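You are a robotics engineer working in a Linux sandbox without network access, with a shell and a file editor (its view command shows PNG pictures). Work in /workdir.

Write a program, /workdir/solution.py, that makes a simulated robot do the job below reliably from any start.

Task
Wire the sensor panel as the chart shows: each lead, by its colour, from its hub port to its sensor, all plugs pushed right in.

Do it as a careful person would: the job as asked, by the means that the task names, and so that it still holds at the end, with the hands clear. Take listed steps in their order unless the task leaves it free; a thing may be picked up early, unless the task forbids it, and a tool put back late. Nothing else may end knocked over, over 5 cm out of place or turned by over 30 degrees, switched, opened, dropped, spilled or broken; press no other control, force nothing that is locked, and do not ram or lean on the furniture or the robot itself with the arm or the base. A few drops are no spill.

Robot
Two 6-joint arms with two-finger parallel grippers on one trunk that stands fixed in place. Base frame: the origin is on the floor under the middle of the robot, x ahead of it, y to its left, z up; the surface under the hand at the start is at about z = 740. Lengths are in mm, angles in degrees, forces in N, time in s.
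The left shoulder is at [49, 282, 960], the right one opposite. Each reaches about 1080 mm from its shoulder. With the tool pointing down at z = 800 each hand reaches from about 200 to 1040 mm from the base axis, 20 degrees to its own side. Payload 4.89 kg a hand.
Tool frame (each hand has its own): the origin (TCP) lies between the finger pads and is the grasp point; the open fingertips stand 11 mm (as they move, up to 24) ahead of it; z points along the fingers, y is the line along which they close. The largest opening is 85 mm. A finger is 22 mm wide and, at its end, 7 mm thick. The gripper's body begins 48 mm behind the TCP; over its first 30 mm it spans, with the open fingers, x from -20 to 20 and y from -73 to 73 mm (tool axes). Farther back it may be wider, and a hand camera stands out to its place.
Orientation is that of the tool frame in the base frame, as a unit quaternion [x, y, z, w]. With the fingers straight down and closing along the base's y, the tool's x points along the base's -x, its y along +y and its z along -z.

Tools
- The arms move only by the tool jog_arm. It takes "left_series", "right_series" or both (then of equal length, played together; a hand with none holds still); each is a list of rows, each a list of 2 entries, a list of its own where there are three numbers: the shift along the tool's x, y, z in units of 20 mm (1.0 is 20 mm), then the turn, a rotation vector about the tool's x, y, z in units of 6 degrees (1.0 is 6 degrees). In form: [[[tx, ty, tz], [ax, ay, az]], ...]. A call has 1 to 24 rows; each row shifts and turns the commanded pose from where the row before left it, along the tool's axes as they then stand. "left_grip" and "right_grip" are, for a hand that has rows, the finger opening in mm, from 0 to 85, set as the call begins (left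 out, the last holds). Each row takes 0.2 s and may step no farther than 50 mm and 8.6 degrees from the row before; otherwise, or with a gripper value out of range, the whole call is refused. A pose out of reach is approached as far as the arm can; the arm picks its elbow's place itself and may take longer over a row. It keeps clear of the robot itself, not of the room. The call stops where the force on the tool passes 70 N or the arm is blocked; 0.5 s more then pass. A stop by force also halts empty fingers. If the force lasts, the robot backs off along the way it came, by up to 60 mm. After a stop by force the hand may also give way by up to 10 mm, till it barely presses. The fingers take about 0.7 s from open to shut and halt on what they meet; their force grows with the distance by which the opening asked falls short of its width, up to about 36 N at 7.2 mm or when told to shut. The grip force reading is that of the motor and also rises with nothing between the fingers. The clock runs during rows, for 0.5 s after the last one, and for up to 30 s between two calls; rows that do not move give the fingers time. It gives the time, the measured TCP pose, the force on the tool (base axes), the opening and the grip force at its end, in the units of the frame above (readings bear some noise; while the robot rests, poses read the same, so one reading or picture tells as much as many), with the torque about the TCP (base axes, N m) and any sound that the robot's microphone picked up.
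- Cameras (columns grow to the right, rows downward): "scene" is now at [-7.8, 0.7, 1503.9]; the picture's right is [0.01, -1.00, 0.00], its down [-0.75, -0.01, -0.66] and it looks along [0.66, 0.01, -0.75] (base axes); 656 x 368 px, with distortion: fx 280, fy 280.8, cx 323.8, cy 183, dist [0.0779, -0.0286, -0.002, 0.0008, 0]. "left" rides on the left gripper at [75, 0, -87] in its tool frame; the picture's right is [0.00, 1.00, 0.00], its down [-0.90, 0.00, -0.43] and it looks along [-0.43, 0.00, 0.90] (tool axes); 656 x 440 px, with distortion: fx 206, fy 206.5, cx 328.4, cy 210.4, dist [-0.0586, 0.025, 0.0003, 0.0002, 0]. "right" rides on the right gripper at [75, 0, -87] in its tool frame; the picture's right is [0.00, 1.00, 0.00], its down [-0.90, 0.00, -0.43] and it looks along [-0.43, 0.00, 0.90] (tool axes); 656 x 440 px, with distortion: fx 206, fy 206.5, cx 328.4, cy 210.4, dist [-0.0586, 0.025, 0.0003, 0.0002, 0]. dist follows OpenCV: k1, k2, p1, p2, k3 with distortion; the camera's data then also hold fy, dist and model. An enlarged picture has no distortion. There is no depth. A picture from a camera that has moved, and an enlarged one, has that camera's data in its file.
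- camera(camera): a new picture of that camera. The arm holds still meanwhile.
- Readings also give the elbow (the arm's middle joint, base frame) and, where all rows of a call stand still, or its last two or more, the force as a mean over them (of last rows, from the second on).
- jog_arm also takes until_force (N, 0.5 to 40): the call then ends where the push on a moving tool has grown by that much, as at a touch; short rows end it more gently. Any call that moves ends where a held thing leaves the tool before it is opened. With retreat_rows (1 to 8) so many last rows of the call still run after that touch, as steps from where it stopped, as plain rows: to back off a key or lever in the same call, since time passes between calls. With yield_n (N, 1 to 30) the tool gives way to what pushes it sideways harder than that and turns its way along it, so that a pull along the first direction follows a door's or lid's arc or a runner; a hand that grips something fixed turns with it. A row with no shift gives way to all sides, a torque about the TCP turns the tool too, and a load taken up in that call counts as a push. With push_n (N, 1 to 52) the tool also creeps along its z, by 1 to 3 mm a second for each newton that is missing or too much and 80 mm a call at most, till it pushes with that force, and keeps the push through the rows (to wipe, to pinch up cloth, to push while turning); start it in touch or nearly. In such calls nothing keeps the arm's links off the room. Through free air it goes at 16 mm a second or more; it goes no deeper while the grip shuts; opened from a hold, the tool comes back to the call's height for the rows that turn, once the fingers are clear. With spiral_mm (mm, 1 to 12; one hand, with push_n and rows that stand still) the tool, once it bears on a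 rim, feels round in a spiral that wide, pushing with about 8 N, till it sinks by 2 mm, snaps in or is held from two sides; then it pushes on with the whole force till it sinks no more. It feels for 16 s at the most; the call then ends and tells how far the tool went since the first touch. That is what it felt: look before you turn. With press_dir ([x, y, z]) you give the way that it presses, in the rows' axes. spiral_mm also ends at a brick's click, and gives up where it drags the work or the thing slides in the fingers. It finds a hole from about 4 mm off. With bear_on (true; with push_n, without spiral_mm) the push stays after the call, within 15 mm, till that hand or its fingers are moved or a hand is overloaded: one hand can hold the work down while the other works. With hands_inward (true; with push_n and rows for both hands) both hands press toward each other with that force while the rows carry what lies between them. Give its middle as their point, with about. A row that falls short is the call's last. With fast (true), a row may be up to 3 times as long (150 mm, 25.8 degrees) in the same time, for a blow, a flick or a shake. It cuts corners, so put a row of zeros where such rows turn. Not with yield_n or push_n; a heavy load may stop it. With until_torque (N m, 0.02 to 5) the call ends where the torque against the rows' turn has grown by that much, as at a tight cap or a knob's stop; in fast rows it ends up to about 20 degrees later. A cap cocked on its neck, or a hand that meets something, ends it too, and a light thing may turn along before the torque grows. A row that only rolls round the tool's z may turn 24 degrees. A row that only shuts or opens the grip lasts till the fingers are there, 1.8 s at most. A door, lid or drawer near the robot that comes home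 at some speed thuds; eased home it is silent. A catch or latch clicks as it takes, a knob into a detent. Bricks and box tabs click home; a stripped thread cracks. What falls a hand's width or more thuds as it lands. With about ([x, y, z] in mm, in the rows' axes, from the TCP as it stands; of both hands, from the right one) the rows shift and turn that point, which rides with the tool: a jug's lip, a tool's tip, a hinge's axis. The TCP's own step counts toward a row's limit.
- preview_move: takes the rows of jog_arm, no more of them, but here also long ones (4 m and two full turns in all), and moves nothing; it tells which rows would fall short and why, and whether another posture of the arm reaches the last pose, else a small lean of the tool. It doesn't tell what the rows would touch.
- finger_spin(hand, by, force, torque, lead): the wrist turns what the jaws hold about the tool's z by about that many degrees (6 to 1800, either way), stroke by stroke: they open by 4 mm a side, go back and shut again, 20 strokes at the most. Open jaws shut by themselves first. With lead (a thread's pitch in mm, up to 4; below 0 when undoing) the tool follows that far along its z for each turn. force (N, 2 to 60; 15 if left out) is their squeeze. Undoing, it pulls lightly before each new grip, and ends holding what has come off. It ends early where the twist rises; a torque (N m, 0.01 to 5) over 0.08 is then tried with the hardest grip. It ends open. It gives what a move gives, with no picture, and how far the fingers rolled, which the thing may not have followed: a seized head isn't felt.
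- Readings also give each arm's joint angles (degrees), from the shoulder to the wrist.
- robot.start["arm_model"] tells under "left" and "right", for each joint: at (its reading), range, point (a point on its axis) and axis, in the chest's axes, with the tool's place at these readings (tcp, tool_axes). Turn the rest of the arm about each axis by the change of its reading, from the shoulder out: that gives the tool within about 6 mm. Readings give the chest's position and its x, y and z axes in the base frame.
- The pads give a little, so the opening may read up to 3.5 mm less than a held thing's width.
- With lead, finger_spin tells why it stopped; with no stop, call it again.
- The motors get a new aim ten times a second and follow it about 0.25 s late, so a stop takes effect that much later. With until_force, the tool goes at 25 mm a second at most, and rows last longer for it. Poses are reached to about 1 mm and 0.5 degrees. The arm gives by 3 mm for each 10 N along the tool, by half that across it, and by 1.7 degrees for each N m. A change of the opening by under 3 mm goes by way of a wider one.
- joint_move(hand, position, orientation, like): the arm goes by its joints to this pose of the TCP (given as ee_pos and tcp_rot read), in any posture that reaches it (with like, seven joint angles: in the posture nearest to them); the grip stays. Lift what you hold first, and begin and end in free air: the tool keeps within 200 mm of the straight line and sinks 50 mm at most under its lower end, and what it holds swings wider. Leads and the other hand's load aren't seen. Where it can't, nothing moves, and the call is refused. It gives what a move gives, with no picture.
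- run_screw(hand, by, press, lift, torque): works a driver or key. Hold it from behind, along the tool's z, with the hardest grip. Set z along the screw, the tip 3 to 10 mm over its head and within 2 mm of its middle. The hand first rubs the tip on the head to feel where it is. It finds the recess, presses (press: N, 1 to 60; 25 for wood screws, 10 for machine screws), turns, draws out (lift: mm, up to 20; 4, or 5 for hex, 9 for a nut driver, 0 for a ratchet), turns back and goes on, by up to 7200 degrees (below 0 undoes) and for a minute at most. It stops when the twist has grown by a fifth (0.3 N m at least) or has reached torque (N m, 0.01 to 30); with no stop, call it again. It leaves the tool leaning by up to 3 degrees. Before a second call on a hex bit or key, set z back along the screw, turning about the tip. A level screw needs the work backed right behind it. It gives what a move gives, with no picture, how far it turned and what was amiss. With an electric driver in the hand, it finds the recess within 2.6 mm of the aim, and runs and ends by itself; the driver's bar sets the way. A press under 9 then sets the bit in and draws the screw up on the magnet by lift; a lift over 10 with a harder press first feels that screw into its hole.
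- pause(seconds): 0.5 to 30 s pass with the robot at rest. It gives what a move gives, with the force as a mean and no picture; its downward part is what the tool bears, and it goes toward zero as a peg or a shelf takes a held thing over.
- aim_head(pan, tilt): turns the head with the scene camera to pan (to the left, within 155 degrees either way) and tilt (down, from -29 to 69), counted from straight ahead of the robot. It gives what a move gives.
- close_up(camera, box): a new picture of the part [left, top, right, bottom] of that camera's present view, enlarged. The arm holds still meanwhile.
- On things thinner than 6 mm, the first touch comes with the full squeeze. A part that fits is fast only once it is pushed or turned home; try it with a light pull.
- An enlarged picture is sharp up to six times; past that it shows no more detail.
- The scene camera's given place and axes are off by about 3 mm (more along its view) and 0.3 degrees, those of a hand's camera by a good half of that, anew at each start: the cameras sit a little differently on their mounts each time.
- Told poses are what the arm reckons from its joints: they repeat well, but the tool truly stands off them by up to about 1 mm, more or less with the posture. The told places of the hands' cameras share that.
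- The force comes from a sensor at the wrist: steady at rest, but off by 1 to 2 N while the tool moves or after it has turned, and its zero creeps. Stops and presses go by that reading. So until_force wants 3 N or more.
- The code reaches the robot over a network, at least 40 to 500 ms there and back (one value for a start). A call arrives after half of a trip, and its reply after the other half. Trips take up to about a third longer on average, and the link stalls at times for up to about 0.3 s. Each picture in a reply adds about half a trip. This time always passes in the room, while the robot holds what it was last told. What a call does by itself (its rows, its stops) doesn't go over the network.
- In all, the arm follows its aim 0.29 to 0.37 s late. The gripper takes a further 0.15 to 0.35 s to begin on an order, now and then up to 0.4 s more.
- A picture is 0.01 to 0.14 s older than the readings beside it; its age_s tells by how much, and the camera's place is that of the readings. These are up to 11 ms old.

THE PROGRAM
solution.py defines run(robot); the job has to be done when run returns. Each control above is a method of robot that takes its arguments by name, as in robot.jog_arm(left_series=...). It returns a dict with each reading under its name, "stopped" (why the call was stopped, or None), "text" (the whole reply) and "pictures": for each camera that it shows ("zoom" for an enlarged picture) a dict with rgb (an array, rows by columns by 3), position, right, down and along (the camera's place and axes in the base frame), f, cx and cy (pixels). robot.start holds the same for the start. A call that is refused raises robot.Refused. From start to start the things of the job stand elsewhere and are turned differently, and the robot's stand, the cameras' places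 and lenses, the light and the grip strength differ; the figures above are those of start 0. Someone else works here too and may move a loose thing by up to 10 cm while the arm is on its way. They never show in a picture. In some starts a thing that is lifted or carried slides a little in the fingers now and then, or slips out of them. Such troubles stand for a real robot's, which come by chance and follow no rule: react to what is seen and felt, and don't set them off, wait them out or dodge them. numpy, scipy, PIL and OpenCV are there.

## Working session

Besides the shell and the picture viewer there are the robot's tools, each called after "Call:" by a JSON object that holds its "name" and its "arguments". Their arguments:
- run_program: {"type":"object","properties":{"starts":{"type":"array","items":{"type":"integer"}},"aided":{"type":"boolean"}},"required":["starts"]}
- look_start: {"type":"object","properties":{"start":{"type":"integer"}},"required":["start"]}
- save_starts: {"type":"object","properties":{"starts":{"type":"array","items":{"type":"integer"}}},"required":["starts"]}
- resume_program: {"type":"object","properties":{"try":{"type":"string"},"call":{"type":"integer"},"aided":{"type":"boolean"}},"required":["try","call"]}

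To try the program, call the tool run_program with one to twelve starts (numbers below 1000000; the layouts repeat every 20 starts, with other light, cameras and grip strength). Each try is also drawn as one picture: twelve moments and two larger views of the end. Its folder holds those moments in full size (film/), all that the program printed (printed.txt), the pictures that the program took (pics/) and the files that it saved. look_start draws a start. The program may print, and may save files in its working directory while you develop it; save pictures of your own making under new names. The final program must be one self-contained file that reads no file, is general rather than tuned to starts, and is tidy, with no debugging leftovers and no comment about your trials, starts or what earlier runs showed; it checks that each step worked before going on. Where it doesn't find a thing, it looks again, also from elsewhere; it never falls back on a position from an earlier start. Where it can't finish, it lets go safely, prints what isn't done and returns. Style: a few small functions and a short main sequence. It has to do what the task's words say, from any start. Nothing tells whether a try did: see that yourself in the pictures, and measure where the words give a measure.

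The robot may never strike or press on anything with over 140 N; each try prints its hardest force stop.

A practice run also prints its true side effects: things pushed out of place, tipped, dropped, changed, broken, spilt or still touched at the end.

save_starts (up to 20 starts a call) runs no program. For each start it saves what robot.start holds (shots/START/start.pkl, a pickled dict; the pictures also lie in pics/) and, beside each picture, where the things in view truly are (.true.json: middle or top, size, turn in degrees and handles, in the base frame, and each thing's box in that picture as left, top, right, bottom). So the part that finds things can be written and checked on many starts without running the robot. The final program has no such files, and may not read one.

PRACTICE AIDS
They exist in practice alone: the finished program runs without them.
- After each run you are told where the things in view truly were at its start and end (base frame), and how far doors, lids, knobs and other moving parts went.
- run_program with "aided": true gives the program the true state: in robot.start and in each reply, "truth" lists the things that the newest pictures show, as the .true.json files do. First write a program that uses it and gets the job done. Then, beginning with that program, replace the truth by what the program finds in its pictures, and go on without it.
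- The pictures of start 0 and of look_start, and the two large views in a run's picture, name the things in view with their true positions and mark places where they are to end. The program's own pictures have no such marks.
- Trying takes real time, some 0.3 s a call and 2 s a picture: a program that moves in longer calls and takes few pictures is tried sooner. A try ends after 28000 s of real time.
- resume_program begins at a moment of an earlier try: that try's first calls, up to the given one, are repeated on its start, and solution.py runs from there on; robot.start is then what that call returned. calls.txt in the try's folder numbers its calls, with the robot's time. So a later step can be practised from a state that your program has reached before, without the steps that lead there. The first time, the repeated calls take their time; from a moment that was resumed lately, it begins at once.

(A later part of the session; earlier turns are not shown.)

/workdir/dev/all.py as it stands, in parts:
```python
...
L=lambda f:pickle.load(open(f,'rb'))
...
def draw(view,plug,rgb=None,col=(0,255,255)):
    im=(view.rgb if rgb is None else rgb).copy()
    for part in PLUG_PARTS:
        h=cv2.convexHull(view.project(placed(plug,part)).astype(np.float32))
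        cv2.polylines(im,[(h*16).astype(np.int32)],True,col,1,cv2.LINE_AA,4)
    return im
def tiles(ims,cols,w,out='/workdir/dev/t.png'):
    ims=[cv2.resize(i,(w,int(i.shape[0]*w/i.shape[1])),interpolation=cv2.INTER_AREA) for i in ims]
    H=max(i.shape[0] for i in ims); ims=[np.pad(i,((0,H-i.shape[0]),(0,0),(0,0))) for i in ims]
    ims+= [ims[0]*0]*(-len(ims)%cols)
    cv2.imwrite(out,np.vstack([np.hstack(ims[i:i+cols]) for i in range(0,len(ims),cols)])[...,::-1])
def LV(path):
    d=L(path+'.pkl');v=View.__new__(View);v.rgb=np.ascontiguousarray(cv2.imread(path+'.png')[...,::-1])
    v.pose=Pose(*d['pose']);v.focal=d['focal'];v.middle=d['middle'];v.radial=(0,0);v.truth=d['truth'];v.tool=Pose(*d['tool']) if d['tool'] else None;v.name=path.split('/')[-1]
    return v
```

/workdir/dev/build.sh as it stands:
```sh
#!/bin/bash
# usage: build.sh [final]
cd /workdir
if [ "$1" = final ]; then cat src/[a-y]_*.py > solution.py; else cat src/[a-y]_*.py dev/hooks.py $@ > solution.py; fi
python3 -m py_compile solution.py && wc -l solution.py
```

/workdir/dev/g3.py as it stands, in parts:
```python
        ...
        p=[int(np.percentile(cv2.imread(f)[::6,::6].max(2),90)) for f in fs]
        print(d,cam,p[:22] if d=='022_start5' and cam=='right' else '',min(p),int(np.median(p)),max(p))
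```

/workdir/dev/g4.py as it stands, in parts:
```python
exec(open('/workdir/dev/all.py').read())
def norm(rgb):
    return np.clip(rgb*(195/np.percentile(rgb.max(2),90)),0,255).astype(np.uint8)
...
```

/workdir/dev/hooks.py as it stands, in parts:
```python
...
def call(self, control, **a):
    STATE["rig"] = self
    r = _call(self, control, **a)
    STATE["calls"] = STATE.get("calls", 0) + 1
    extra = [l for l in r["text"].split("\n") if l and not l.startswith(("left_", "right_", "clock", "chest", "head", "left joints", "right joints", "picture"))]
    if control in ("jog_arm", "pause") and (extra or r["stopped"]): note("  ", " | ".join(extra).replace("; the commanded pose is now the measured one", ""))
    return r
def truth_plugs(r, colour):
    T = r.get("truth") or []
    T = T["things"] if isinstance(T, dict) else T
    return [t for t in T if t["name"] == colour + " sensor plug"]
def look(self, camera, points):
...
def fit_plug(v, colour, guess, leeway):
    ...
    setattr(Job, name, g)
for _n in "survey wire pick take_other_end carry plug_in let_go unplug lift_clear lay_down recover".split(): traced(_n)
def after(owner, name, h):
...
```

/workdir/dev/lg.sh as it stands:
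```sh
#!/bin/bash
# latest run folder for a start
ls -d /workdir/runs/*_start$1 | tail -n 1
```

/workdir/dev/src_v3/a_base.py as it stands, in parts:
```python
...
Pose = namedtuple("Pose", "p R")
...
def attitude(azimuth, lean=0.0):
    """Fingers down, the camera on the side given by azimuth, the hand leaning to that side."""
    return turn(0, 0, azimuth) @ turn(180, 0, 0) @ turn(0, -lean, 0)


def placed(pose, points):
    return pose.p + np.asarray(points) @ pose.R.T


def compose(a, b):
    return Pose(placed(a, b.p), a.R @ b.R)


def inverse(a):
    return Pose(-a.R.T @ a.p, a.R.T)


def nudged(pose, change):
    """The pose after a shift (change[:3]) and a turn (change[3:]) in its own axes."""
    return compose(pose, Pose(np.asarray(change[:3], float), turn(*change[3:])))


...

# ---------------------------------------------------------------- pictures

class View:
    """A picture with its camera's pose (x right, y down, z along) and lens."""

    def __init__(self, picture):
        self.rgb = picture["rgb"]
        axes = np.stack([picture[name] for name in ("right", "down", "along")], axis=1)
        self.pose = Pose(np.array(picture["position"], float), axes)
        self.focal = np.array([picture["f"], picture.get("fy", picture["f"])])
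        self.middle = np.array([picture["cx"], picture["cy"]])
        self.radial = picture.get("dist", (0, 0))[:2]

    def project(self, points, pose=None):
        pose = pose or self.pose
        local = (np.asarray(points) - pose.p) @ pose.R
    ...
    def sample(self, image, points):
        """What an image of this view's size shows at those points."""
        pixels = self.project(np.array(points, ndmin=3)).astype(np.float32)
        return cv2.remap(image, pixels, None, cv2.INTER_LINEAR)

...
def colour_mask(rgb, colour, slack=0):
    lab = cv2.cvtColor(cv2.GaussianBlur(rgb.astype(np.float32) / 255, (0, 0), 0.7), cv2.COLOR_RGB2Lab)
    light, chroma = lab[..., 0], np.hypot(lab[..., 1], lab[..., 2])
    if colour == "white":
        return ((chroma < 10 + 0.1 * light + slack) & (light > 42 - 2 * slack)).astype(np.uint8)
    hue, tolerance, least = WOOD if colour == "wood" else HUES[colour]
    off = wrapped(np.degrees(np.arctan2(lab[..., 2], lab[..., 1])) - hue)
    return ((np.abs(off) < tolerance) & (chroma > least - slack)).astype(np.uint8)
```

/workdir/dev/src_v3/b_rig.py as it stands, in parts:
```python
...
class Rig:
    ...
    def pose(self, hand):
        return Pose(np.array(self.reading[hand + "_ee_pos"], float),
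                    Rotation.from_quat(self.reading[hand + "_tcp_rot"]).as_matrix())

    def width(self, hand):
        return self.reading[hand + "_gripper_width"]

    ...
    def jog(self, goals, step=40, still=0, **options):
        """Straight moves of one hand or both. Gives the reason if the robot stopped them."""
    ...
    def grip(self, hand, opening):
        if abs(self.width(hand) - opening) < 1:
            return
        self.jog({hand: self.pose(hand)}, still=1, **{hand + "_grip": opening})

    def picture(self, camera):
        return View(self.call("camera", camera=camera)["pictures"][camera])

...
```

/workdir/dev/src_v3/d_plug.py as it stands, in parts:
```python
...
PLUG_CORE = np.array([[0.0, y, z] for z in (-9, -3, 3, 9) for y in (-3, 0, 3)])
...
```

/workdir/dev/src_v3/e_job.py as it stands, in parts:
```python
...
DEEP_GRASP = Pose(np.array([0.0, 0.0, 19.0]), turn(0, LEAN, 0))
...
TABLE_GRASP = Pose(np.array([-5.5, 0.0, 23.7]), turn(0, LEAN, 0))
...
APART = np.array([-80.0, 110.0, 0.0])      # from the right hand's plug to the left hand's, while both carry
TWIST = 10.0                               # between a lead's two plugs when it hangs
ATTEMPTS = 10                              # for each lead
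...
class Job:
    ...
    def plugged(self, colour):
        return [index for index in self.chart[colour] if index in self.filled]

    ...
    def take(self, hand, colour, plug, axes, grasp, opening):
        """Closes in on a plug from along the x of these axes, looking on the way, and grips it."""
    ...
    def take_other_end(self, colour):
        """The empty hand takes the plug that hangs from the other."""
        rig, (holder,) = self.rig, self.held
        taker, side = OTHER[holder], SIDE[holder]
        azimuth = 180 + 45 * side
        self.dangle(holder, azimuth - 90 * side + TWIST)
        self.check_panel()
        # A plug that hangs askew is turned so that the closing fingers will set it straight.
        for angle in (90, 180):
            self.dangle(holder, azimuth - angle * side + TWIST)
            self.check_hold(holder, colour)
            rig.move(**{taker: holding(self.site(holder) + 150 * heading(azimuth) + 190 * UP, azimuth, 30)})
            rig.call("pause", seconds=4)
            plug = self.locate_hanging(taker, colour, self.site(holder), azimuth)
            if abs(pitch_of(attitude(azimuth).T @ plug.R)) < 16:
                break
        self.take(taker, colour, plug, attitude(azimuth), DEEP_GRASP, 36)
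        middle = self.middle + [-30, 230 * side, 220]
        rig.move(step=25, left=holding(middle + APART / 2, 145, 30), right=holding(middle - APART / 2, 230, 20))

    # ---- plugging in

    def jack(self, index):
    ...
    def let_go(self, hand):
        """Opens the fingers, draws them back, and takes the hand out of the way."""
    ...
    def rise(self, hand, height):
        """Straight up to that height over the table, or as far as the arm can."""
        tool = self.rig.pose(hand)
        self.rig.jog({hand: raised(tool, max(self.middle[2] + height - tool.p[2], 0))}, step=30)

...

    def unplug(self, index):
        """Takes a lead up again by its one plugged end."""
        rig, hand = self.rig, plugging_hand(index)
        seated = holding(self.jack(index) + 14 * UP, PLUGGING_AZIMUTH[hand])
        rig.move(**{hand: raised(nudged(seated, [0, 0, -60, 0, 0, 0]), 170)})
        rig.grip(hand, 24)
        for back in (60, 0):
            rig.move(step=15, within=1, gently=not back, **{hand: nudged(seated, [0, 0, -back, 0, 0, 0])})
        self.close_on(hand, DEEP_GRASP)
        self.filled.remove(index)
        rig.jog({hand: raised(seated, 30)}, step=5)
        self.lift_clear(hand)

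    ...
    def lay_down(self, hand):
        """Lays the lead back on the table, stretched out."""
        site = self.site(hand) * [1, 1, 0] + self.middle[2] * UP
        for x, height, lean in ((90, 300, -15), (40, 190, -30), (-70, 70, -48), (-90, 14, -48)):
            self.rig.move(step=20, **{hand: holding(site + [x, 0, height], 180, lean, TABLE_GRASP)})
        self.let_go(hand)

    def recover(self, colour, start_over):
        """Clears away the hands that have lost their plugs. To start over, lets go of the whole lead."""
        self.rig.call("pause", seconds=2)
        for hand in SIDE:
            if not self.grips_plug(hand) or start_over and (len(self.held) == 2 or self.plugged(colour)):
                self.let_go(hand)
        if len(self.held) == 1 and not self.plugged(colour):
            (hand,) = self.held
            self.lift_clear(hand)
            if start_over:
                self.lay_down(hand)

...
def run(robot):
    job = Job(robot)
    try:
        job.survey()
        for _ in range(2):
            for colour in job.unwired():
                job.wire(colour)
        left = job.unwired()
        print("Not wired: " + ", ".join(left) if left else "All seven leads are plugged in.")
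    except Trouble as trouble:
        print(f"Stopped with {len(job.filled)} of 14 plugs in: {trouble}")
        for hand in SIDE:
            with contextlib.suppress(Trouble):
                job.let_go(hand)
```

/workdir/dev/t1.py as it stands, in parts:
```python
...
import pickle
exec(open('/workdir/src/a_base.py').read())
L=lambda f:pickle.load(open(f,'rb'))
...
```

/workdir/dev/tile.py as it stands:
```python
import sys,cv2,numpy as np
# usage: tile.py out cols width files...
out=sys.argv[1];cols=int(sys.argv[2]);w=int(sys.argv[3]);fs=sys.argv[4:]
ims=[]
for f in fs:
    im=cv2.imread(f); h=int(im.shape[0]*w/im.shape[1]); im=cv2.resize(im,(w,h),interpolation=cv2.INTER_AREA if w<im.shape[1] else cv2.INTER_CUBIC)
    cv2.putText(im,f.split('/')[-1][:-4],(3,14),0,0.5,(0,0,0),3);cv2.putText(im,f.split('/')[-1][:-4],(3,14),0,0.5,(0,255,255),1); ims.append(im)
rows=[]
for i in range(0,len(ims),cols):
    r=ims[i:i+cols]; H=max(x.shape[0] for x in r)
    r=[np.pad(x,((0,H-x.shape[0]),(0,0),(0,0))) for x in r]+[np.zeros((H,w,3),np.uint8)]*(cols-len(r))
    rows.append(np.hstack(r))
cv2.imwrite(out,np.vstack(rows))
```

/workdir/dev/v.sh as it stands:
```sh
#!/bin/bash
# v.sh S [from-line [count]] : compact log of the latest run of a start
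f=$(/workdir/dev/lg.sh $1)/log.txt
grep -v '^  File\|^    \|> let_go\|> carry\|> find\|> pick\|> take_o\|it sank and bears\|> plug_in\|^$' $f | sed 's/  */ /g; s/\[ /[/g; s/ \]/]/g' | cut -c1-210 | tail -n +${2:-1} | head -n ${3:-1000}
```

```bash
cd /workdir/runs/024_start7 && cat log.txt | cut -c1-150; python3 /workdir/dev/tile.py /workdir/dev/t.png 4 330 v00{1,3,5,7}_left.png v00{2,4,6,8}_scene.png; cd /workdir; dev/v.sh 6 | grep -B9 'does not go in' | grep -v '> \|heard: thud' | cut -c1-200; dev/v.sh 6 | grep -B1 'not where' | cut -c1-200
```

```text
[679s c7 p2] [528.7  96.1 830.1] [1.4, -3.1, -1.1] 85.3
[684s c10 p4] [489.3 102.7 874.1] [0.4, 0.4, -0.3] 85.3
[689s c13 p6] [449.2 109.7 918.8] [0.4, -0.4, -0.5] 85.3
[697s c16 p8] [ 449.6  109.9 1039.2] [-0.9, 0.3, -0.3] 85.3
[697s c16 p8] end 1 s cpu
[684s c350 p105] jack [0. 0.6 0.] 1.11
[694s c354 p105] tip [-0.4 0.3 -14.8] [0.2 0. 2.5] heard: snap
[707s c361 p106] fit v106_left blue q0.46 at [600.1 131.5 814.6] moved [-0.2 -0.7 0.4] tilt 0.5 yaw 80 tool [-7. -0.7 27.2] phi 41.8 err [1.1 0.5 -0.9] true tilt 6 yaw 37.0
[707s c362 p107] jack [0.5 -0.1 0.] 1.94
[722s c366 p107] tip [4.2 0.5 -14.4] [-1.5 0.1 -0.4] 
[725s c369 p108] fit v108_left blue q0.67 at [600. 131.2 818.4] moved [-0.7 -0.4 -2.9] tilt 0.8 yaw 80 tool [-9.5 -0.4 25.5] phi 41.6 err [-1. 0.2 -1.1] true tilt 11 yaw 67.0
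[725s c370 p109] jack [-0.1 0. 0.] 1.96
[737s c374 p109] the left tool went since the first touch: [-3.2, 0.1, -5.6] | stopped in row 2 (left hand): the held thing left the tool
[737s c374 p109] tip [-3.1 -0. -6.4] [-1.9 0.3 -2.] 
[738s c375 p109] TROUBLE the plug does not go in
--
[1306s c664 p183] jack [0. 0.6 0.] 1.33
[1313s c666 p183] tip [-0.1 0.6 -14.6] [1.3 0.3 1.8] heard: snap
[1325s c673 p184] fit v184_left white q0.33 at [595.6 63.5 814.7] moved [0.2 -0. 0.1] tilt 1.1 yaw 80 tool [0.2 -0. 19.] phi 43.2 err [-3.5 0.5 1.2] true tilt 6 yaw 27.0
[1325s c674 p185] jack [0.5 -0.1 0.] 1.76
[1341s c676 p185] tip [4.2 4.1 -15.1] [-1.6 -1.2 2.4] 
[1344s c679 p186] fit v186_left white q0.30 at [596.6 63.5 815.] moved [-0.2 -0.3 -0.2] tilt 0.6 yaw 80 tool [-0.1 -0.3 19.] phi 43.6 err [-8.4 1.4 -2.5] true tilt 45 yaw 84.0
[1344s c680 p187] jack [-0.2 -0.1 0.] 2.05
[1365s c682 p187] the left tool went since the first touch: [4.5, 4.9, -2.7]
[1365s c682 p187] tip [6.4 5.5 -14.9] [-4.3 3.7 9.3] 
[1367s c683 p187] TROUBLE the plug does not go in
[1431s c712 p193] fit v193_left white q0.39 at [572.2 -304.4 804.5] moved [6.5 -51.4 -0.2] tilt 36.1 yaw 45 tool [-69.6 -51.2 127.9] phi -16.0 err [6.2 -11.5 -10.5] true tilt 30 yaw 88.0
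[1431s c712 p193] TROUBLE the plug is not where it was
--
[1500s c744 p203] fit v203_left white q0.41 at [627.4 -316. 811.9] moved [0.2 0.1 0.3] tilt 29.6 yaw 50 tool [-0.1 0.2 19.1] phi 41.7 err [-0.5 0.5 -1.3] true tilt 29 yaw 86.0
[1500s c744 p203] TROUBLE the plug is not where it was
```

View /workdir/dev/t.png

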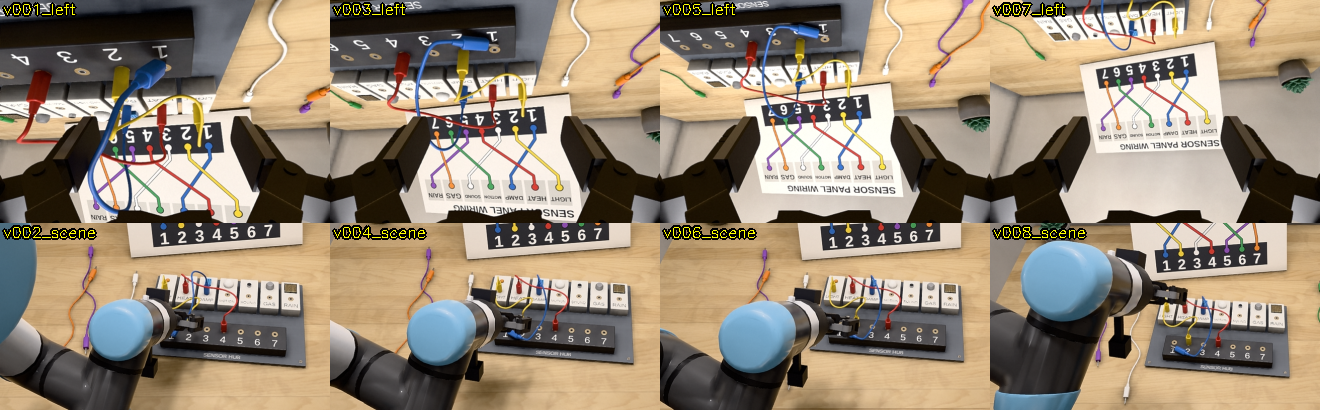

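```bash
cd /workdir && cat > dev/s3.py <<'E'
import re,glob,sys,numpy as np
rows=[]
for f in sorted(glob.glob('/workdir/runs/02[0-9]_start*/log.txt')):
    last=None;pend={}
    for l in open(f):
        m=re.search(r'fit v(\d+)_(\w+) (\w+) q([\d.]+).*tilt ([\d.]+) yaw (\d+) tool \[(.*?)\] phi ([\d.-]+) err \[(.*?)\] true tilt (\d+) yaw ([\d.]+)',l)
        if m:
            d=(float(m[11])-float(m[6])+45)%90-45
            if m[2] in pend and float(m[5])<15: rows.append(pend.pop(m[2])+(round(d),))
            last=(m[2],round(float(m[5])),round(d),m[3])
        elif ' fit ' in l: last=None
        w=re.search(r'width ([\d.]+) ([\d.]+)',l)
        if w and last and last[1]<60 and float(w[1])>5: pend[last[0]]=(f.split('/')[-2][-7:],last[3],float(w[1]),round(float(w[2])),last[1],last[2]);last=None
rows.sort(key=lambda r:-r[2])
print('run colour width force tilt roll_before roll_after');[print(*r) for r in rows[:22]]
print([(r[2],r[5],r[6]) for r in rows[22:] if abs(r[5])>12]);print(len(rows),min(r[2] for r in rows))
E
python3 dev/s3.py
```

```text
run colour width force tilt roll_before roll_after
start16 yellow 12.9 36 42 -37 38
start16 yellow 12.9 36 45 -22 34
start16 yellow 12.9 36 43 -21 44
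start16 yellow 12.9 36 13 -45 44
_start6 red 12.8 22 24 -41 -38
_start6 white 12.8 23 30 29 37
_start6 white 12.8 22 28 -36 -45
_start4 blue 12.7 32 22 -41 -41
_start4 purple 12.7 32 25 44 -45
_start7 yellow 12.7 30 23 -43 -41
_start7 white 12.5 31 32 -23 -26
_start3 yellow 12.3 33 13 30 24
_start5 blue 12.3 25 22 -31 -30
start10 purple 12.2 21 26 -19 -19
start16 red 12.2 36 6 22 21
_start4 yellow 12.1 32 27 -18 -19
start18 blue 12.0 35 4 20 19
start18 white 12.0 34 8 19 19
_start3 yellow 12.0 33 4 15 13
_start5 yellow 12.0 25 24 -18 -20
_start6 yellow 12.0 22 23 -15 -16
_start7 red 12.0 30 25 19 17
[(12.0, -24, -16), (11.9, 24, 21), (11.7, 15, 9), (11.7, -17, -16), (11.5, -16, -16)]
111 10.8
```

Call:
{"name": "save_starts", "arguments": {"starts": [100,101,102,103,104,105,106,107,108,109,110,111,112,113,114,115,116,117,118,119]}}

```text
shots/100: start.pkl, pics/000_scene.true.json, pics/000_right.true.json, pics/000_left.true.json
shots/101: start.pkl, pics/000_scene.true.json, pics/000_right.true.json, pics/000_left.true.json
shots/102: start.pkl, pics/000_scene.true.json, pics/000_right.true.json, pics/000_left.true.json
shots/103: start.pkl, pics/000_scene.true.json, pics/000_right.true.json, pics/000_left.true.json
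shots/104: start.pkl, pics/000_scene.true.json, pics/000_right.true.json, pics/000_left.true.json
shots/105: start.pkl, pics/000_scene.true.json, pics/000_right.true.json, pics/000_left.true.json
shots/106: start.pkl, pics/000_scene.true.json, pics/000_right.true.json, pics/000_left.true.json
shots/107: start.pkl, pics/000_scene.true.json, pics/000_right.true.json, pics/000_left.true.json
shots/108: start.pkl, pics/000_scene.true.json, pics/000_right.true.json, pics/000_left.true.json
shots/109: start.pkl, pics/000_scene.true.json, pics/000_right.true.json, pics/000_left.true.json
shots/110: start.pkl, pics/000_scene.true.json, pics/000_right.true.json, pics/000_left.true.json
shots/111: start.pkl, pics/000_scene.true.json, pics/000_right.true.json, pics/000_left.true.json
shots/112: start.pkl, pics/000_scene.true.json, pics/000_right.true.json, pics/000_left.true.json
shots/113: start.pkl, pics/000_scene.true.json, pics/000_right.true.json, pics/000_left.true.json
shots/114: start.pkl, pics/000_scene.true.json, pics/000_right.true.json, pics/000_left.true.json
shots/115: start.pkl, pics/000_scene.true.json, pics/000_right.true.json, pics/000_left.true.json
shots/116: start.pkl, pics/000_scene.true.json, pics/000_right.true.json, pics/000_left.true.json
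shots/117: start.pkl, pics/000_scene.true.json, pics/000_right.true.json, pics/000_left.true.json
shots/118: start.pkl, pics/000_scene.true.json, pics/000_right.true.json, pics/000_left.true.json
shots/119: start.pkl, pics/000_scene.true.json, pics/000_right.true.json, pics/000_left.true.json
```

Call:
{"name": "save_starts", "arguments": {"starts": [120,121,122,123,124,125,126,127,128,129,130,131,132,133,134,135,136,137,138,139]}}

```text
shots/120: start.pkl, pics/000_scene.true.json, pics/000_right.true.json, pics/000_left.true.json
shots/121: start.pkl, pics/000_scene.true.json, pics/000_right.true.json, pics/000_left.true.json
shots/122: start.pkl, pics/000_scene.true.json, pics/000_right.true.json, pics/000_left.true.json
shots/123: start.pkl, pics/000_scene.true.json, pics/000_right.true.json, pics/000_left.true.json
shots/124: start.pkl, pics/000_scene.true.json, pics/000_right.true.json, pics/000_left.true.json
shots/125: start.pkl, pics/000_scene.true.json, pics/000_right.true.json, pics/000_left.true.json
shots/126: start.pkl, pics/000_scene.true.json, pics/000_right.true.json, pics/000_left.true.json
shots/127: start.pkl, pics/000_scene.true.json, pics/000_right.true.json, pics/000_left.true.json
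shots/128: start.pkl, pics/000_scene.true.json, pics/000_right.true.json, pics/000_left.true.json
shots/129: start.pkl, pics/000_scene.true.json, pics/000_right.true.json, pics/000_left.true.json
shots/130: start.pkl, pics/000_scene.true.json, pics/000_right.true.json, pics/000_left.true.json
shots/131: start.pkl, pics/000_scene.true.json, pics/000_right.true.json, pics/000_left.true.json
shots/132: start.pkl, pics/000_scene.true.json, pics/000_right.true.json, pics/000_left.true.json
shots/133: start.pkl, pics/000_scene.true.json, pics/000_right.true.json, pics/000_left.true.json
shots/134: start.pkl, pics/000_scene.true.json, pics/000_right.true.json, pics/000_left.true.json
shots/135: start.pkl, pics/000_scene.true.json, pics/000_right.true.json, pics/000_left.true.json
shots/136: start.pkl, pics/000_scene.true.json, pics/000_right.true.json, pics/000_left.true.json
shots/137: start.pkl, pics/000_scene.true.json, pics/000_right.true.json, pics/000_left.true.json
shots/138: start.pkl, pics/000_scene.true.json, pics/000_right.true.json, pics/000_left.true.json
shots/139: start.pkl, pics/000_scene.true.json, pics/000_right.true.json, pics/000_left.true.json
```

```bash
cd /workdir; cat > dev/g5.py <<'E'
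exec(open('/workdir/dev/all.py').read())
rows=[]
for s in [*range(20),*range(100,140)]:
    st=L(f'/workdir/shots/{s}/start.pkl')
    for cam in ('scene','left','right'):
        im=st['pictures'][cam]['rgb'];g=im.astype(np.float32).mean(2)
        p=np.percentile(im.max(2),90)
        n=np.clip(im*(195/p),0,255).astype(np.uint8)
        lab=cv2.cvtColor(cv2.GaussianBlur(n.astype(np.float32)/255,(0,0),1),cv2.COLOR_RGB2Lab);ch=np.hypot(lab[...,1],lab[...,2])
        w=(ch>16)&(lab[...,0]>40)
        hue=np.median(np.degrees(np.arctan2(lab[...,2],lab[...,1]))[w]);
        noise=np.median(np.abs(g-cv2.medianBlur(g,3))[w])*195/p
        sharp=np.percentile(np.abs(cv2.Laplacian(cv2.GaussianBlur(g,(0,0),.6),-1)),99.7)*195/p
        rows.append((s,cam,p,hue,np.median(ch[w]),noise,sharp,(im.max(2)>252).mean(),im))
for k,name in ((2,'p90'),(3,'hue'),(4,'chroma'),(5,'noise'),(6,'sharp'),(7,'sat')):
    r=sorted(rows,key=lambda r:r[k])
    print(name,'lo',[(x[0],x[1][0],round(float(x[k]),2)) for x in r[:7]],'med %.2f'%r[90][k],'hi',[(x[0],x[1][0],round(float(x[k]),2)) for x in r[-6:]])
pick=[]
for k,idx in ((2,(0,1,2,3,4,5)),(3,(0,1,-1,-2)),(4,(0,1,-1,-2)),(5,(-1,)),(6,(0,1,2)),(7,(-1,-2))):
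    r=sorted(rows,key=lambda r:r[k])
    for i in idx:
        im=r[i][-1].copy();cv2.putText(im,f'{r[i][0]} {r[i][1]} k{k}',(10,40),0,1.2,(0,255,0),3);pick.append(im)
tiles(pick,5,270)
E
python3 dev/g5.py
```

```text
p90 lo [(5, 'r', 51.0), (17, 'l', 167.0), (0, 'r', 176.0), (128, 'r', 176.0), (104, 's', 178.0), (12, 'r', 180.0), (104, 'l', 182.0)] med 223.00 hi [(11, 'r', 255.0), (113, 'r', 255.0), (114, 'l', 255.0), (123, 'l', 255.0), (130, 'r', 255.0), (138, 'l', 255.0)]
hue lo [(17, 's', -111.39), (4, 's', -107.9), (126, 's', -105.93), (128, 's', 35.36), (12, 's', 41.1), (111, 's', 63.66), (121, 's', 71.51)] med 81.12 hi [(111, 'l', 89.02), (101, 'l', 89.54), (137, 'l', 89.64), (119, 'r', 90.16), (136, 'l', 90.71), (102, 's', 92.83)]
chroma lo [(17, 's', 19.69), (12, 's', 20.89), (13, 'l', 21.36), (134, 'r', 21.4), (118, 's', 21.42), (128, 's', 21.48), (134, 'l', 21.71)] med 27.51 hi [(15, 's', 32.21), (132, 'r', 32.41), (114, 's', 32.41), (135, 's', 32.55), (132, 'l', 32.79), (103, 'l', 33.05)]
noise lo [(113, 'r', 0.25), (130, 'r', 0.25), (138, 'l', 0.25), (7, 'l', 0.25), (124, 'r', 0.26), (9, 'r', 0.26), (4, 'r', 0.26)] med 0.57 hi [(124, 's', 1.11), (11, 's', 1.15), (116, 's', 1.19), (127, 's', 1.26), (5, 'r', 1.27), (0, 's', 1.28)]
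sharp lo [(19, 'l', 26.8), (134, 'r', 27.02), (18, 'l', 29.04), (125, 'l', 29.49), (115, 'l', 30.21), (121, 'r', 30.28), (3, 'l', 30.72)] med 57.77 hi [(113, 's', 98.03), (138, 's', 98.34), (107, 's', 101.1), (133, 's', 102.17), (0, 's', 109.35), (136, 's', 111.12)]
sat lo [(0, 'r', 0.0), (5, 'r', 0.0), (6, 'l', 0.0), (6, 'r', 0.0), (7, 'r', 0.0), (8, 'l', 0.0), (10, 'l', 0.0)] med 0.00 hi [(114, 'l', 0.15), (138, 'l', 0.16), (11, 'r', 0.19), (123, 'l', 0.2), (7, 'l', 0.2), (130, 'r', 0.21)]
```

View /workdir/dev/t.png

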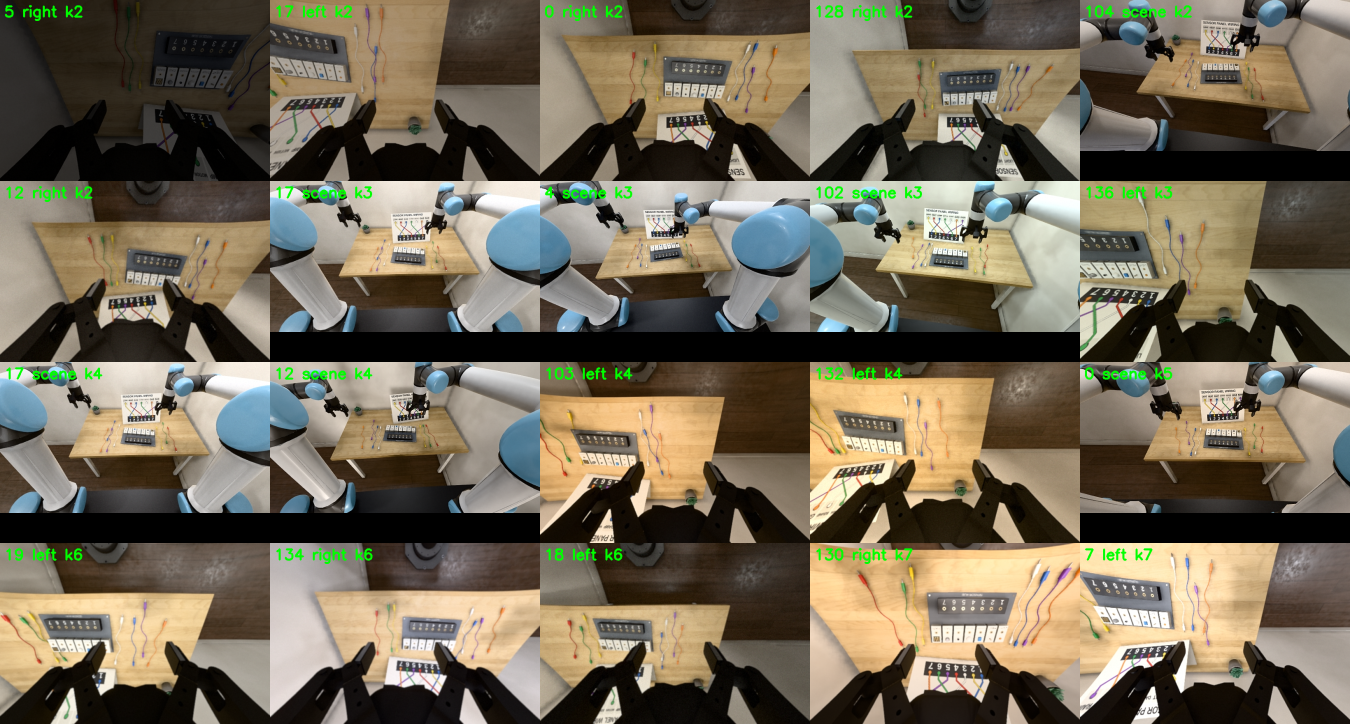

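```bash
cd /workdir && cat > dev/g6.py <<'E'
exec(open('/workdir/dev/all.py').read())
import re
rows=[]
for f in sorted(glob.glob('/workdir/runs/02[0-2]_start*/log.txt')):
    for l in open(f):
        m=re.search(r'fit (v\d+_\w+) (\w+) q([\d.]+).*tool \[(.*?)\]',l)
        if m and not ('022_start5' in f and 'right' in m[1]): rows.append((float(m[3]),f[:-7],m[1],m[2],float(m[4].split()[0])))
rows.sort()
ims=[]
for q,d,n,c,x in rows[:10]:
    v=LV(d+n);e=L(d+'f'+n[1:]+'.pkl');p=Pose(*e['plug'])
    mask=colour_mask(v.rgb,c,slack=7);core=v.sample(mask.astype(np.float32),placed(p,PLUG_CORE)).mean()
    im=draw(v,p);cv2.putText(im,f'{d[-8:]}{n[1:4]} q{q} core{core:.1f}',(5,30),0,.9,(255,0,0),2);ims.append(im)
tiles(ims,5,270);print(len(rows),[(r[0],r[3][0],round(r[4])) for r in rows[:30]])
E
python3 dev/g6.py
```

```text
1521 [(0.23, 'y', 2), (0.3, 'w', 0), (0.31, 'y', 0), (0.33, 'w', 0), (0.33, 'w', 0), (0.33, 'w', 0), (0.36, 'y', -1), (0.36, 'w', -6), (0.36, 'w', -2), (0.37, 'w', -2), (0.38, 'w', 0), (0.38, 'w', -6), (0.38, 'w', 0), (0.38, 'w', -1), (0.39, 'w', -6), (0.39, 'y', 4), (0.39, 'w', -70), (0.4, 'w', -2), (0.4, 'w', -1), (0.4, 'w', -4), (0.4, 'w', -6), (0.41, 'p', 0), (0.41, 'w', 0), (0.41, 'w', 0), (0.41, 'w', 1), (0.41, 'w', 0), (0.41, 'o', 0), (0.42, 'y', -1), (0.43, 'w', -2), (0.43, 'w', 1)]
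```

View /workdir/dev/t.png

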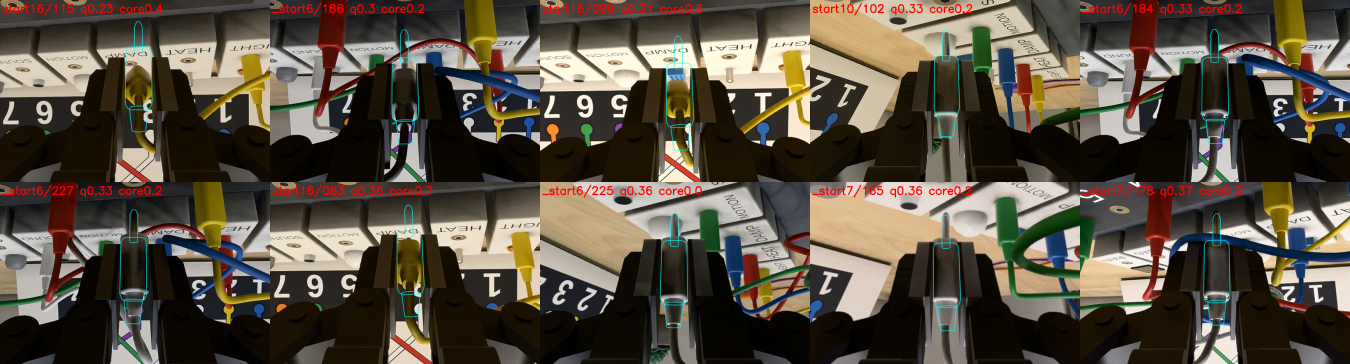

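```bash
cd /workdir && python3 - <<'E'
p='/workdir/src/a_base.py';s=open(p).read()
s=s.replace('''    """A picture with its camera's pose (x right, y down, z along) and lens."""

    def __init__(self, picture):
        self.rgb = picture["rgb"]
''','''    """A picture, brightened if it is dark, with its camera's pose (x right, y down, z along) and lens."""

    def __init__(self, picture):
        brightest = np.percentile(picture["rgb"].max(2), 95)
        self.rgb = cv2.convertScaleAbs(picture["rgb"], alpha=190 / np.clip(brightest, 10, 190))
''')
s=s.replace("(light > 42 - 2 * slack)","(light > 42 - 4 * slack)")
open(p,'w').write(s)
p='/workdir/src/e_job.py';s=open(p).read()
s=s.replace('''        self.take(taker, colour, plug, attitude(azimuth), DEEP_GRASP, 36)
        middle =''','''        self.take(taker, colour, plug, attitude(azimuth), DEEP_GRASP, 36)
        if rig.width(taker) > ACROSS_CORNERS:
            rig.grip(taker, 60)
            rig.call("pause", seconds=3)
            self.take(taker, colour, nudged(plug, [0, 0, 0, 0, 0, 45 * side]), attitude(180), DEEP_GRASP, 36)
        middle =''')
s=s.replace('''TWIST = 10.0 ''','''ACROSS_CORNERS = 12.4                      # a wider grip has a plug by its edges, and is unsteady
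TWIST = 10.0 ''')
s=s.replace('''    def unplug(self, index):
''','''    def come_free(self, hand):
        """Lets go where the cable may have got round a finger: opened wide, the hand slips out of it."""
        rig = self.rig
        rig.grip(hand, max(rig.width(hand), 20))
        self.rise(hand, 85)
        rig.grip(hand, 85)
        rig.jog({hand: nudged(rig.pose(hand), [0, 0, -60, 0, 0, 0])}, step=15)
        self.let_go(hand)

    def unplug(self, index):
''')
s=s.replace('''self.plugged(colour)):
                self.let_go(hand)''','''self.plugged(colour)):
                self.come_free(hand)''')
s=s.replace('''lean, TABLE_GRASP)})
        self.let_go(hand)''','''lean, TABLE_GRASP)})
        self.come_free(hand)''')
s=s.replace("job.let_go(hand)","job.come_free(hand)")
open(p,'w').write(s)
E
sed -i 's/let_go unplug/let_go come_free unplug/' dev/hooks.py
cat > dev/g7.py <<'E'
exec(open('/workdir/dev/all.py').read())
import re
def truth_c(v,c,near):
    T=v.truth['truth'] or [];T=T['things'] if isinstance(T,dict) else T
    T=[np.array(t['centre']) for t in T if t['name']==c+' sensor plug']
    return min(T,key=lambda t:np.linalg.norm(t-near)) if T else None
res={}
for f in sorted(glob.glob('/workdir/runs/02[0-2]_start*/f*.pkl')):
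    e=L(f)
    if e['colour']!='white' or '022_start5' in f or e['leeway'][0]==25 and 'start6' not in f: continue
    v=LV(f.replace('/f','/v')[:-4]);g=Pose(*e['guess']);old=Pose(*e['plug'])
    if e['leeway'][0]==0.5 and 'start6' not in f: continue
    v.rgb=cv2.convertScaleAbs(v.rgb,alpha=190/np.clip(np.percentile(v.rgb.max(2),95),10,190))
    b,q=fit_plug(v,'white',g,e['leeway']);t=truth_c(v,'white',b.p)
    if t is None: continue
    err=lambda p:np.linalg.norm(placed(p,[0,0,2.5])-t)
    res.setdefault(e['leeway'][0],[]).append((q,err(old),err(b),abs(compose(inverse(g),old).p[2]),abs(compose(inverse(g),b).p[2])))
for k,r in res.items():
    r=np.array(r);print(k,len(r),'q',np.sort(r[:,0])[:6],'err old/new mean',r[:,1:3].mean(0),'dz old',np.sort(r[:,3])[-5:],'new',np.sort(r[:,4])[-5:])
E
python3 dev/g7.py
```

```text
2 25 q [0.58 0.75 0.75 0.76 0.76 0.76] err old/new mean [1.26 1.24] dz old [ 5.41  5.61  6.02  8.35 15.5 ] new [ 5.41  5.61  6.02  8.35 15.49]
1 64 q [0.39 0.44 0.45 0.47 0.47 0.51] err old/new mean [1.61 1.56] dz old [1.73 1.97 2.05 2.71 2.73] new [1.78 1.79 1.88 2.43 2.52]
0.5 12 q [0.56 0.58 0.61 0.62 0.62 0.64] err old/new mean [1.8 1.8] dz old [0.23 0.31 0.31 0.37 0.63] new [0.2  0.23 0.36 0.4  0.59]
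25 13 q [0.42 0.43 0.47 0.5  0.55 0.55] err old/new mean [ 8.98 10.  ] dz old [10.38 11.1  11.67 12.32 18.96] new [ 8.41  8.85  9.71 12.42 16.67]
```

```bash
cd /workdir && dev/build.sh dev/inject.py
```

```text
1001 solution.py
```

Call:
{"name": "run_program", "arguments": {"starts": [5,40,49,58], "aided": true}}

```text
start 5: the program ran to its end; ended at 1481 s after 912 calls; force stops 0; side effects: none; picture: runs/027_start5/film.png
truly, at the start (base frame, mm): blue sensor lead middle [638.0, 223.0, 742.0]; blue sensor plug middle [499.0, 231.0, 745.0], turned 87.0 degrees; blue sensor plug middle [777.0, 215.0, 745.0], turned -93.0 degrees; yellow sensor lead middle [592.0, -236.0, 742.0]; yellow sensor plug middle [453.0, -243.0, 745.0], turned 93.0 degrees; yellow sensor plug middle [731.0, -230.0, 745.0], turned -87.0 degrees; white sensor lead middle [607.0, 185.0, 742.0]; white sensor plug middle [468.0, 185.0, 745.0], turned 90.0 degrees; white sensor plug middle [747.0, 185.0, 745.0], turned -90.0 degrees; red sensor lead middle [584.0, -310.0, 742.0]; red sensor plug middle [445.0, -313.0, 745.0], turned 91.0 degrees; red sensor plug middle [724.0, -306.0, 745.0], turned -89.0 degrees; purple sensor lead middle [720.0, 269.0, 742.0]; purple sensor plug middle [581.0, 285.0, 745.0], turned 83.0 degrees; purple sensor plug middle [858.0, 252.0, 745.0], turned -97.0 degrees; green sensor lead middle [603.0, -274.0, 742.0]
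truly, at the end (base frame, mm): blue sensor lead middle [604.0, 39.0, 809.0]; blue sensor plug middle [582.0, 88.0, 782.0], turned 81.0 degrees; blue sensor plug middle [676.0, 27.0, 782.0], turned -121.0 degrees; yellow sensor lead middle [636.0, 115.0, 813.0]; yellow sensor plug middle [680.0, 117.0, 782.0], turned 151.0 degrees; yellow sensor plug middle [581.0, 55.0, 782.0], turned 79.0 degrees; white sensor lead middle [601.0, -44.0, 803.0]; white sensor plug middle [579.0, 20.0, 782.0], turned -10.0 degrees; white sensor plug middle [671.0, -63.0, 782.0], turned -119.0 degrees; red sensor lead middle [625.0, 8.0, 808.0]; red sensor plug middle [578.0, -13.0, 782.0], turned -31.0 degrees; red sensor plug middle [678.0, 72.0, 782.0], turned -127.0 degrees; purple sensor lead middle [601.0, -104.0, 823.0]; purple sensor plug middle [576.0, -47.0, 784.0], turned -7.0 degrees; purple sensor plug middle [667.0, -153.0, 781.0], turned -121.0 degrees; green sensor lead middle [623.0, -46.0, 804.0]
The yellow lead: induced afterL
The red lead: induced lift
The red lead: a plug has to be taken anew
The blue lead: induced afterL
The green lead: induced carryR
The white lead: induced dangle
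The orange lead: induced hubL
The purple lead: induced carryL
All seven leads are plugged in.

start 40: the program ran to its end; ended at 1485 s after 918 calls; force stops 0; side effects: none; picture: runs/027_start40/film.png
truly, at the start (base frame, mm): blue sensor lead middle [625.0, 179.0, 742.0]; blue sensor plug middle [486.0, 180.0, 745.0], turned 90.0 degrees; blue sensor plug middle [765.0, 179.0, 745.0], turned -90.0 degrees; yellow sensor lead middle [631.0, -279.0, 742.0]; yellow sensor plug middle [491.0, -273.0, 745.0], turned 87.0 degrees; yellow sensor plug middle [770.0, -286.0, 745.0], turned -93.0 degrees; white sensor lead middle [631.0, 138.0, 742.0]; white sensor plug middle [492.0, 147.0, 745.0], turned 86.0 degrees; white sensor plug middle [770.0, 129.0, 745.0], turned -94.0 degrees; red sensor lead middle [657.0, -414.0, 742.0]; red sensor plug middle [523.0, -376.0, 745.0], turned 74.0 degrees; red sensor plug middle [792.0, -451.0, 745.0], turned -106.0 degrees; purple sensor lead middle [728.0, 245.0, 742.0]; purple sensor plug middle [593.0, 212.0, 745.0], turned 104.0 degrees; purple sensor plug middle [864.0, 278.0, 745.0], turned -76.0 degrees; green sensor lead middle [694.0, -357.0, 742.0]
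truly, at the end (base frame, mm): blue sensor lead middle [586.0, -35.0, 822.0]; blue sensor plug middle [669.0, -34.0, 782.0], turned -25.0 degrees; blue sensor plug middle [571.0, 20.0, 782.0], turned -10.0 degrees; yellow sensor lead middle [624.0, 42.0, 813.0]; yellow sensor plug middle [666.0, 56.0, 782.0], turned 157.0 degrees; yellow sensor plug middle [572.0, -14.0, 782.0], turned -6.0 degrees; white sensor lead middle [642.0, -80.0, 847.0]; white sensor plug middle [573.0, -48.0, 782.0], turned 85.0 degrees; white sensor plug middle [672.0, -124.0, 782.0], turned -119.0 degrees; red sensor lead middle [620.0, -10.0, 821.0]; red sensor plug middle [667.0, 11.0, 782.0], turned 156.0 degrees; red sensor plug middle [574.0, -82.0, 782.0], turned 78.0 degrees; purple sensor lead middle [608.0, -161.0, 816.0]; purple sensor plug middle [575.0, -115.0, 782.0], turned 155.0 degrees; purple sensor plug middle [674.0, -214.0, 782.0], turned -120.0 degrees; green sensor lead middle [626.0, -84.0, 823.0]
The yellow lead: induced carryL
The red lead: induced afterL
The blue lead: induced lift
The blue lead: a plug has to be taken anew
The green lead: induced afterL
The white lead: induced carryR
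The orange lead: induced dangle
The purple lead: induced hubL
The purple lead: a hand cannot get where it is to go
The purple lead: the plug has slipped
All seven leads are plugged in.

start 49: the program ran to its end; ended at 1557 s after 878 calls; force stops 0; side effects: none; picture: runs/027_start49/film.png
truly, at the start (base frame, mm): blue sensor lead middle [564.0, 271.0, 742.0]; blue sensor plug middle [424.0, 275.0, 745.0], turned 88.0 degrees; blue sensor plug middle [703.0, 267.0, 745.0], turned -92.0 degrees; yellow sensor lead middle [537.0, -151.0, 742.0]; yellow sensor plug middle [399.0, -133.0, 745.0], turned 83.0 degrees; yellow sensor plug middle [676.0, -169.0, 745.0], turned -97.0 degrees; white sensor lead middle [532.0, 235.0, 742.0]; white sensor plug middle [392.0, 245.0, 745.0], turned 86.0 degrees; white sensor plug middle [671.0, 225.0, 745.0], turned -94.0 degrees; red sensor lead middle [653.0, -290.0, 742.0]; red sensor plug middle [516.0, -318.0, 745.0], turned 101.0 degrees; red sensor plug middle [789.0, -262.0, 745.0], turned -79.0 degrees; purple sensor lead middle [582.0, 331.0, 742.0]; purple sensor plug middle [442.0, 326.0, 745.0], turned 92.0 degrees; purple sensor plug middle [721.0, 337.0, 745.0], turned -88.0 degrees; green sensor lead middle [546.0, -203.0, 742.0]
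truly, at the end (base frame, mm): blue sensor lead middle [579.0, 102.0, 849.0]; blue sensor plug middle [514.0, 132.0, 782.0], turned 80.0 degrees; blue sensor plug middle [607.0, 70.0, 782.0], turned -121.0 degrees; yellow sensor lead middle [558.0, 118.0, 825.0]; yellow sensor plug middle [612.0, 159.0, 782.0], turned -116.0 degrees; yellow sensor plug middle [512.0, 98.0, 782.0], turned -36.0 degrees; white sensor lead middle [549.0, 30.0, 808.0]; white sensor plug middle [510.0, 64.0, 782.0], turned 160.0 degrees; white sensor plug middle [602.0, -20.0, 782.0], turned -121.0 degrees; red sensor lead middle [564.0, 83.0, 819.0]; red sensor plug middle [610.0, 114.0, 782.0], turned 151.0 degrees; red sensor plug middle [509.0, 30.0, 782.0], turned 64.0 degrees; purple sensor lead middle [527.0, -66.0, 822.0]; purple sensor plug middle [506.0, -4.0, 782.0], turned 84.0 degrees; purple sensor plug middle [597.0, -110.0, 782.0], turned -120.0 degrees; green sensor lead middle [568.0, 10.0, 821.0]
The yellow lead: induced lift
The red lead: induced afterL
The blue lead: induced carryR
The green lead: induced dangle
The white lead: induced hubL
The orange lead: induced carryL
The purple lead: induced afterL
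All seven leads are plugged in.

start 58: the program ran to its end; ended at 1425 s after 898 calls; force stops 0; side effects: none; picture: runs/027_start58/film.png
truly, at the start (base frame, mm): blue sensor lead middle [851.0, 253.0, 742.0]; blue sensor plug middle [712.0, 262.0, 745.0], turned 86.0 degrees; blue sensor plug middle [990.0, 245.0, 745.0], turned -94.0 degrees; yellow sensor lead middle [741.0, -171.0, 742.0]; yellow sensor plug middle [602.0, -161.0, 745.0], turned 86.0 degrees; yellow sensor plug middle [880.0, -182.0, 745.0], turned -94.0 degrees; white sensor lead middle [773.0, 284.0, 743.0]; white sensor plug middle [631.0, 294.0, 745.0], turned 81.0 degrees; white sensor plug middle [907.0, 250.0, 745.0], turned -99.0 degrees; red sensor lead middle [763.0, -309.0, 742.0]; red sensor plug middle [633.0, -257.0, 745.0], turned 68.0 degrees; red sensor plug middle [892.0, -361.0, 745.0], turned -112.0 degrees; purple sensor lead middle [732.0, 337.0, 742.0]; purple sensor plug middle [592.0, 341.0, 745.0], turned 88.0 degrees; purple sensor plug middle [871.0, 333.0, 745.0], turned -92.0 degrees; green sensor lead middle [805.0, -243.0, 742.0]
truly, at the end (base frame, mm): blue sensor lead middle [672.0, 86.0, 802.0]; blue sensor plug middle [744.0, 76.0, 782.0], turned -129.0 degrees; blue sensor plug middle [650.0, 136.0, 782.0], turned -20.0 degrees; yellow sensor lead middle [692.0, 121.0, 809.0]; yellow sensor plug middle [747.0, 166.0, 782.0], turned -99.0 degrees; yellow sensor plug middle [649.0, 102.0, 782.0], turned -9.0 degrees; white sensor lead middle [659.0, 7.0, 824.0]; white sensor plug middle [742.0, -14.0, 782.0], turned -138.0 degrees; white sensor plug middle [648.0, 68.0, 784.0], turned -18.0 degrees; red sensor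 lead middle [694.0, 101.0, 821.0]; red sensor plug middle [647.0, 34.0, 782.0], turned 176.0 degrees; red sensor plug middle [746.0, 121.0, 782.0], turned -122.0 degrees; purple sensor lead middle [682.0, -54.0, 845.0]; purple sensor plug middle [646.0, 0.0, 782.0], turned 13.0 degrees; purple sensor plug middle [739.0, -104.0, 782.0], turned -119.0 degrees; green sensor lead middle [699.0, 17.0, 815.0]
The yellow lead: induced carryR
The red lead: induced dangle
The red lead: a plug has to be taken anew
The blue lead: induced hubL
The green lead: induced carryL
The white lead: induced afterL
The orange lead: induced lift
The purple lead: induced afterL
All seven leads are plugged in.
```

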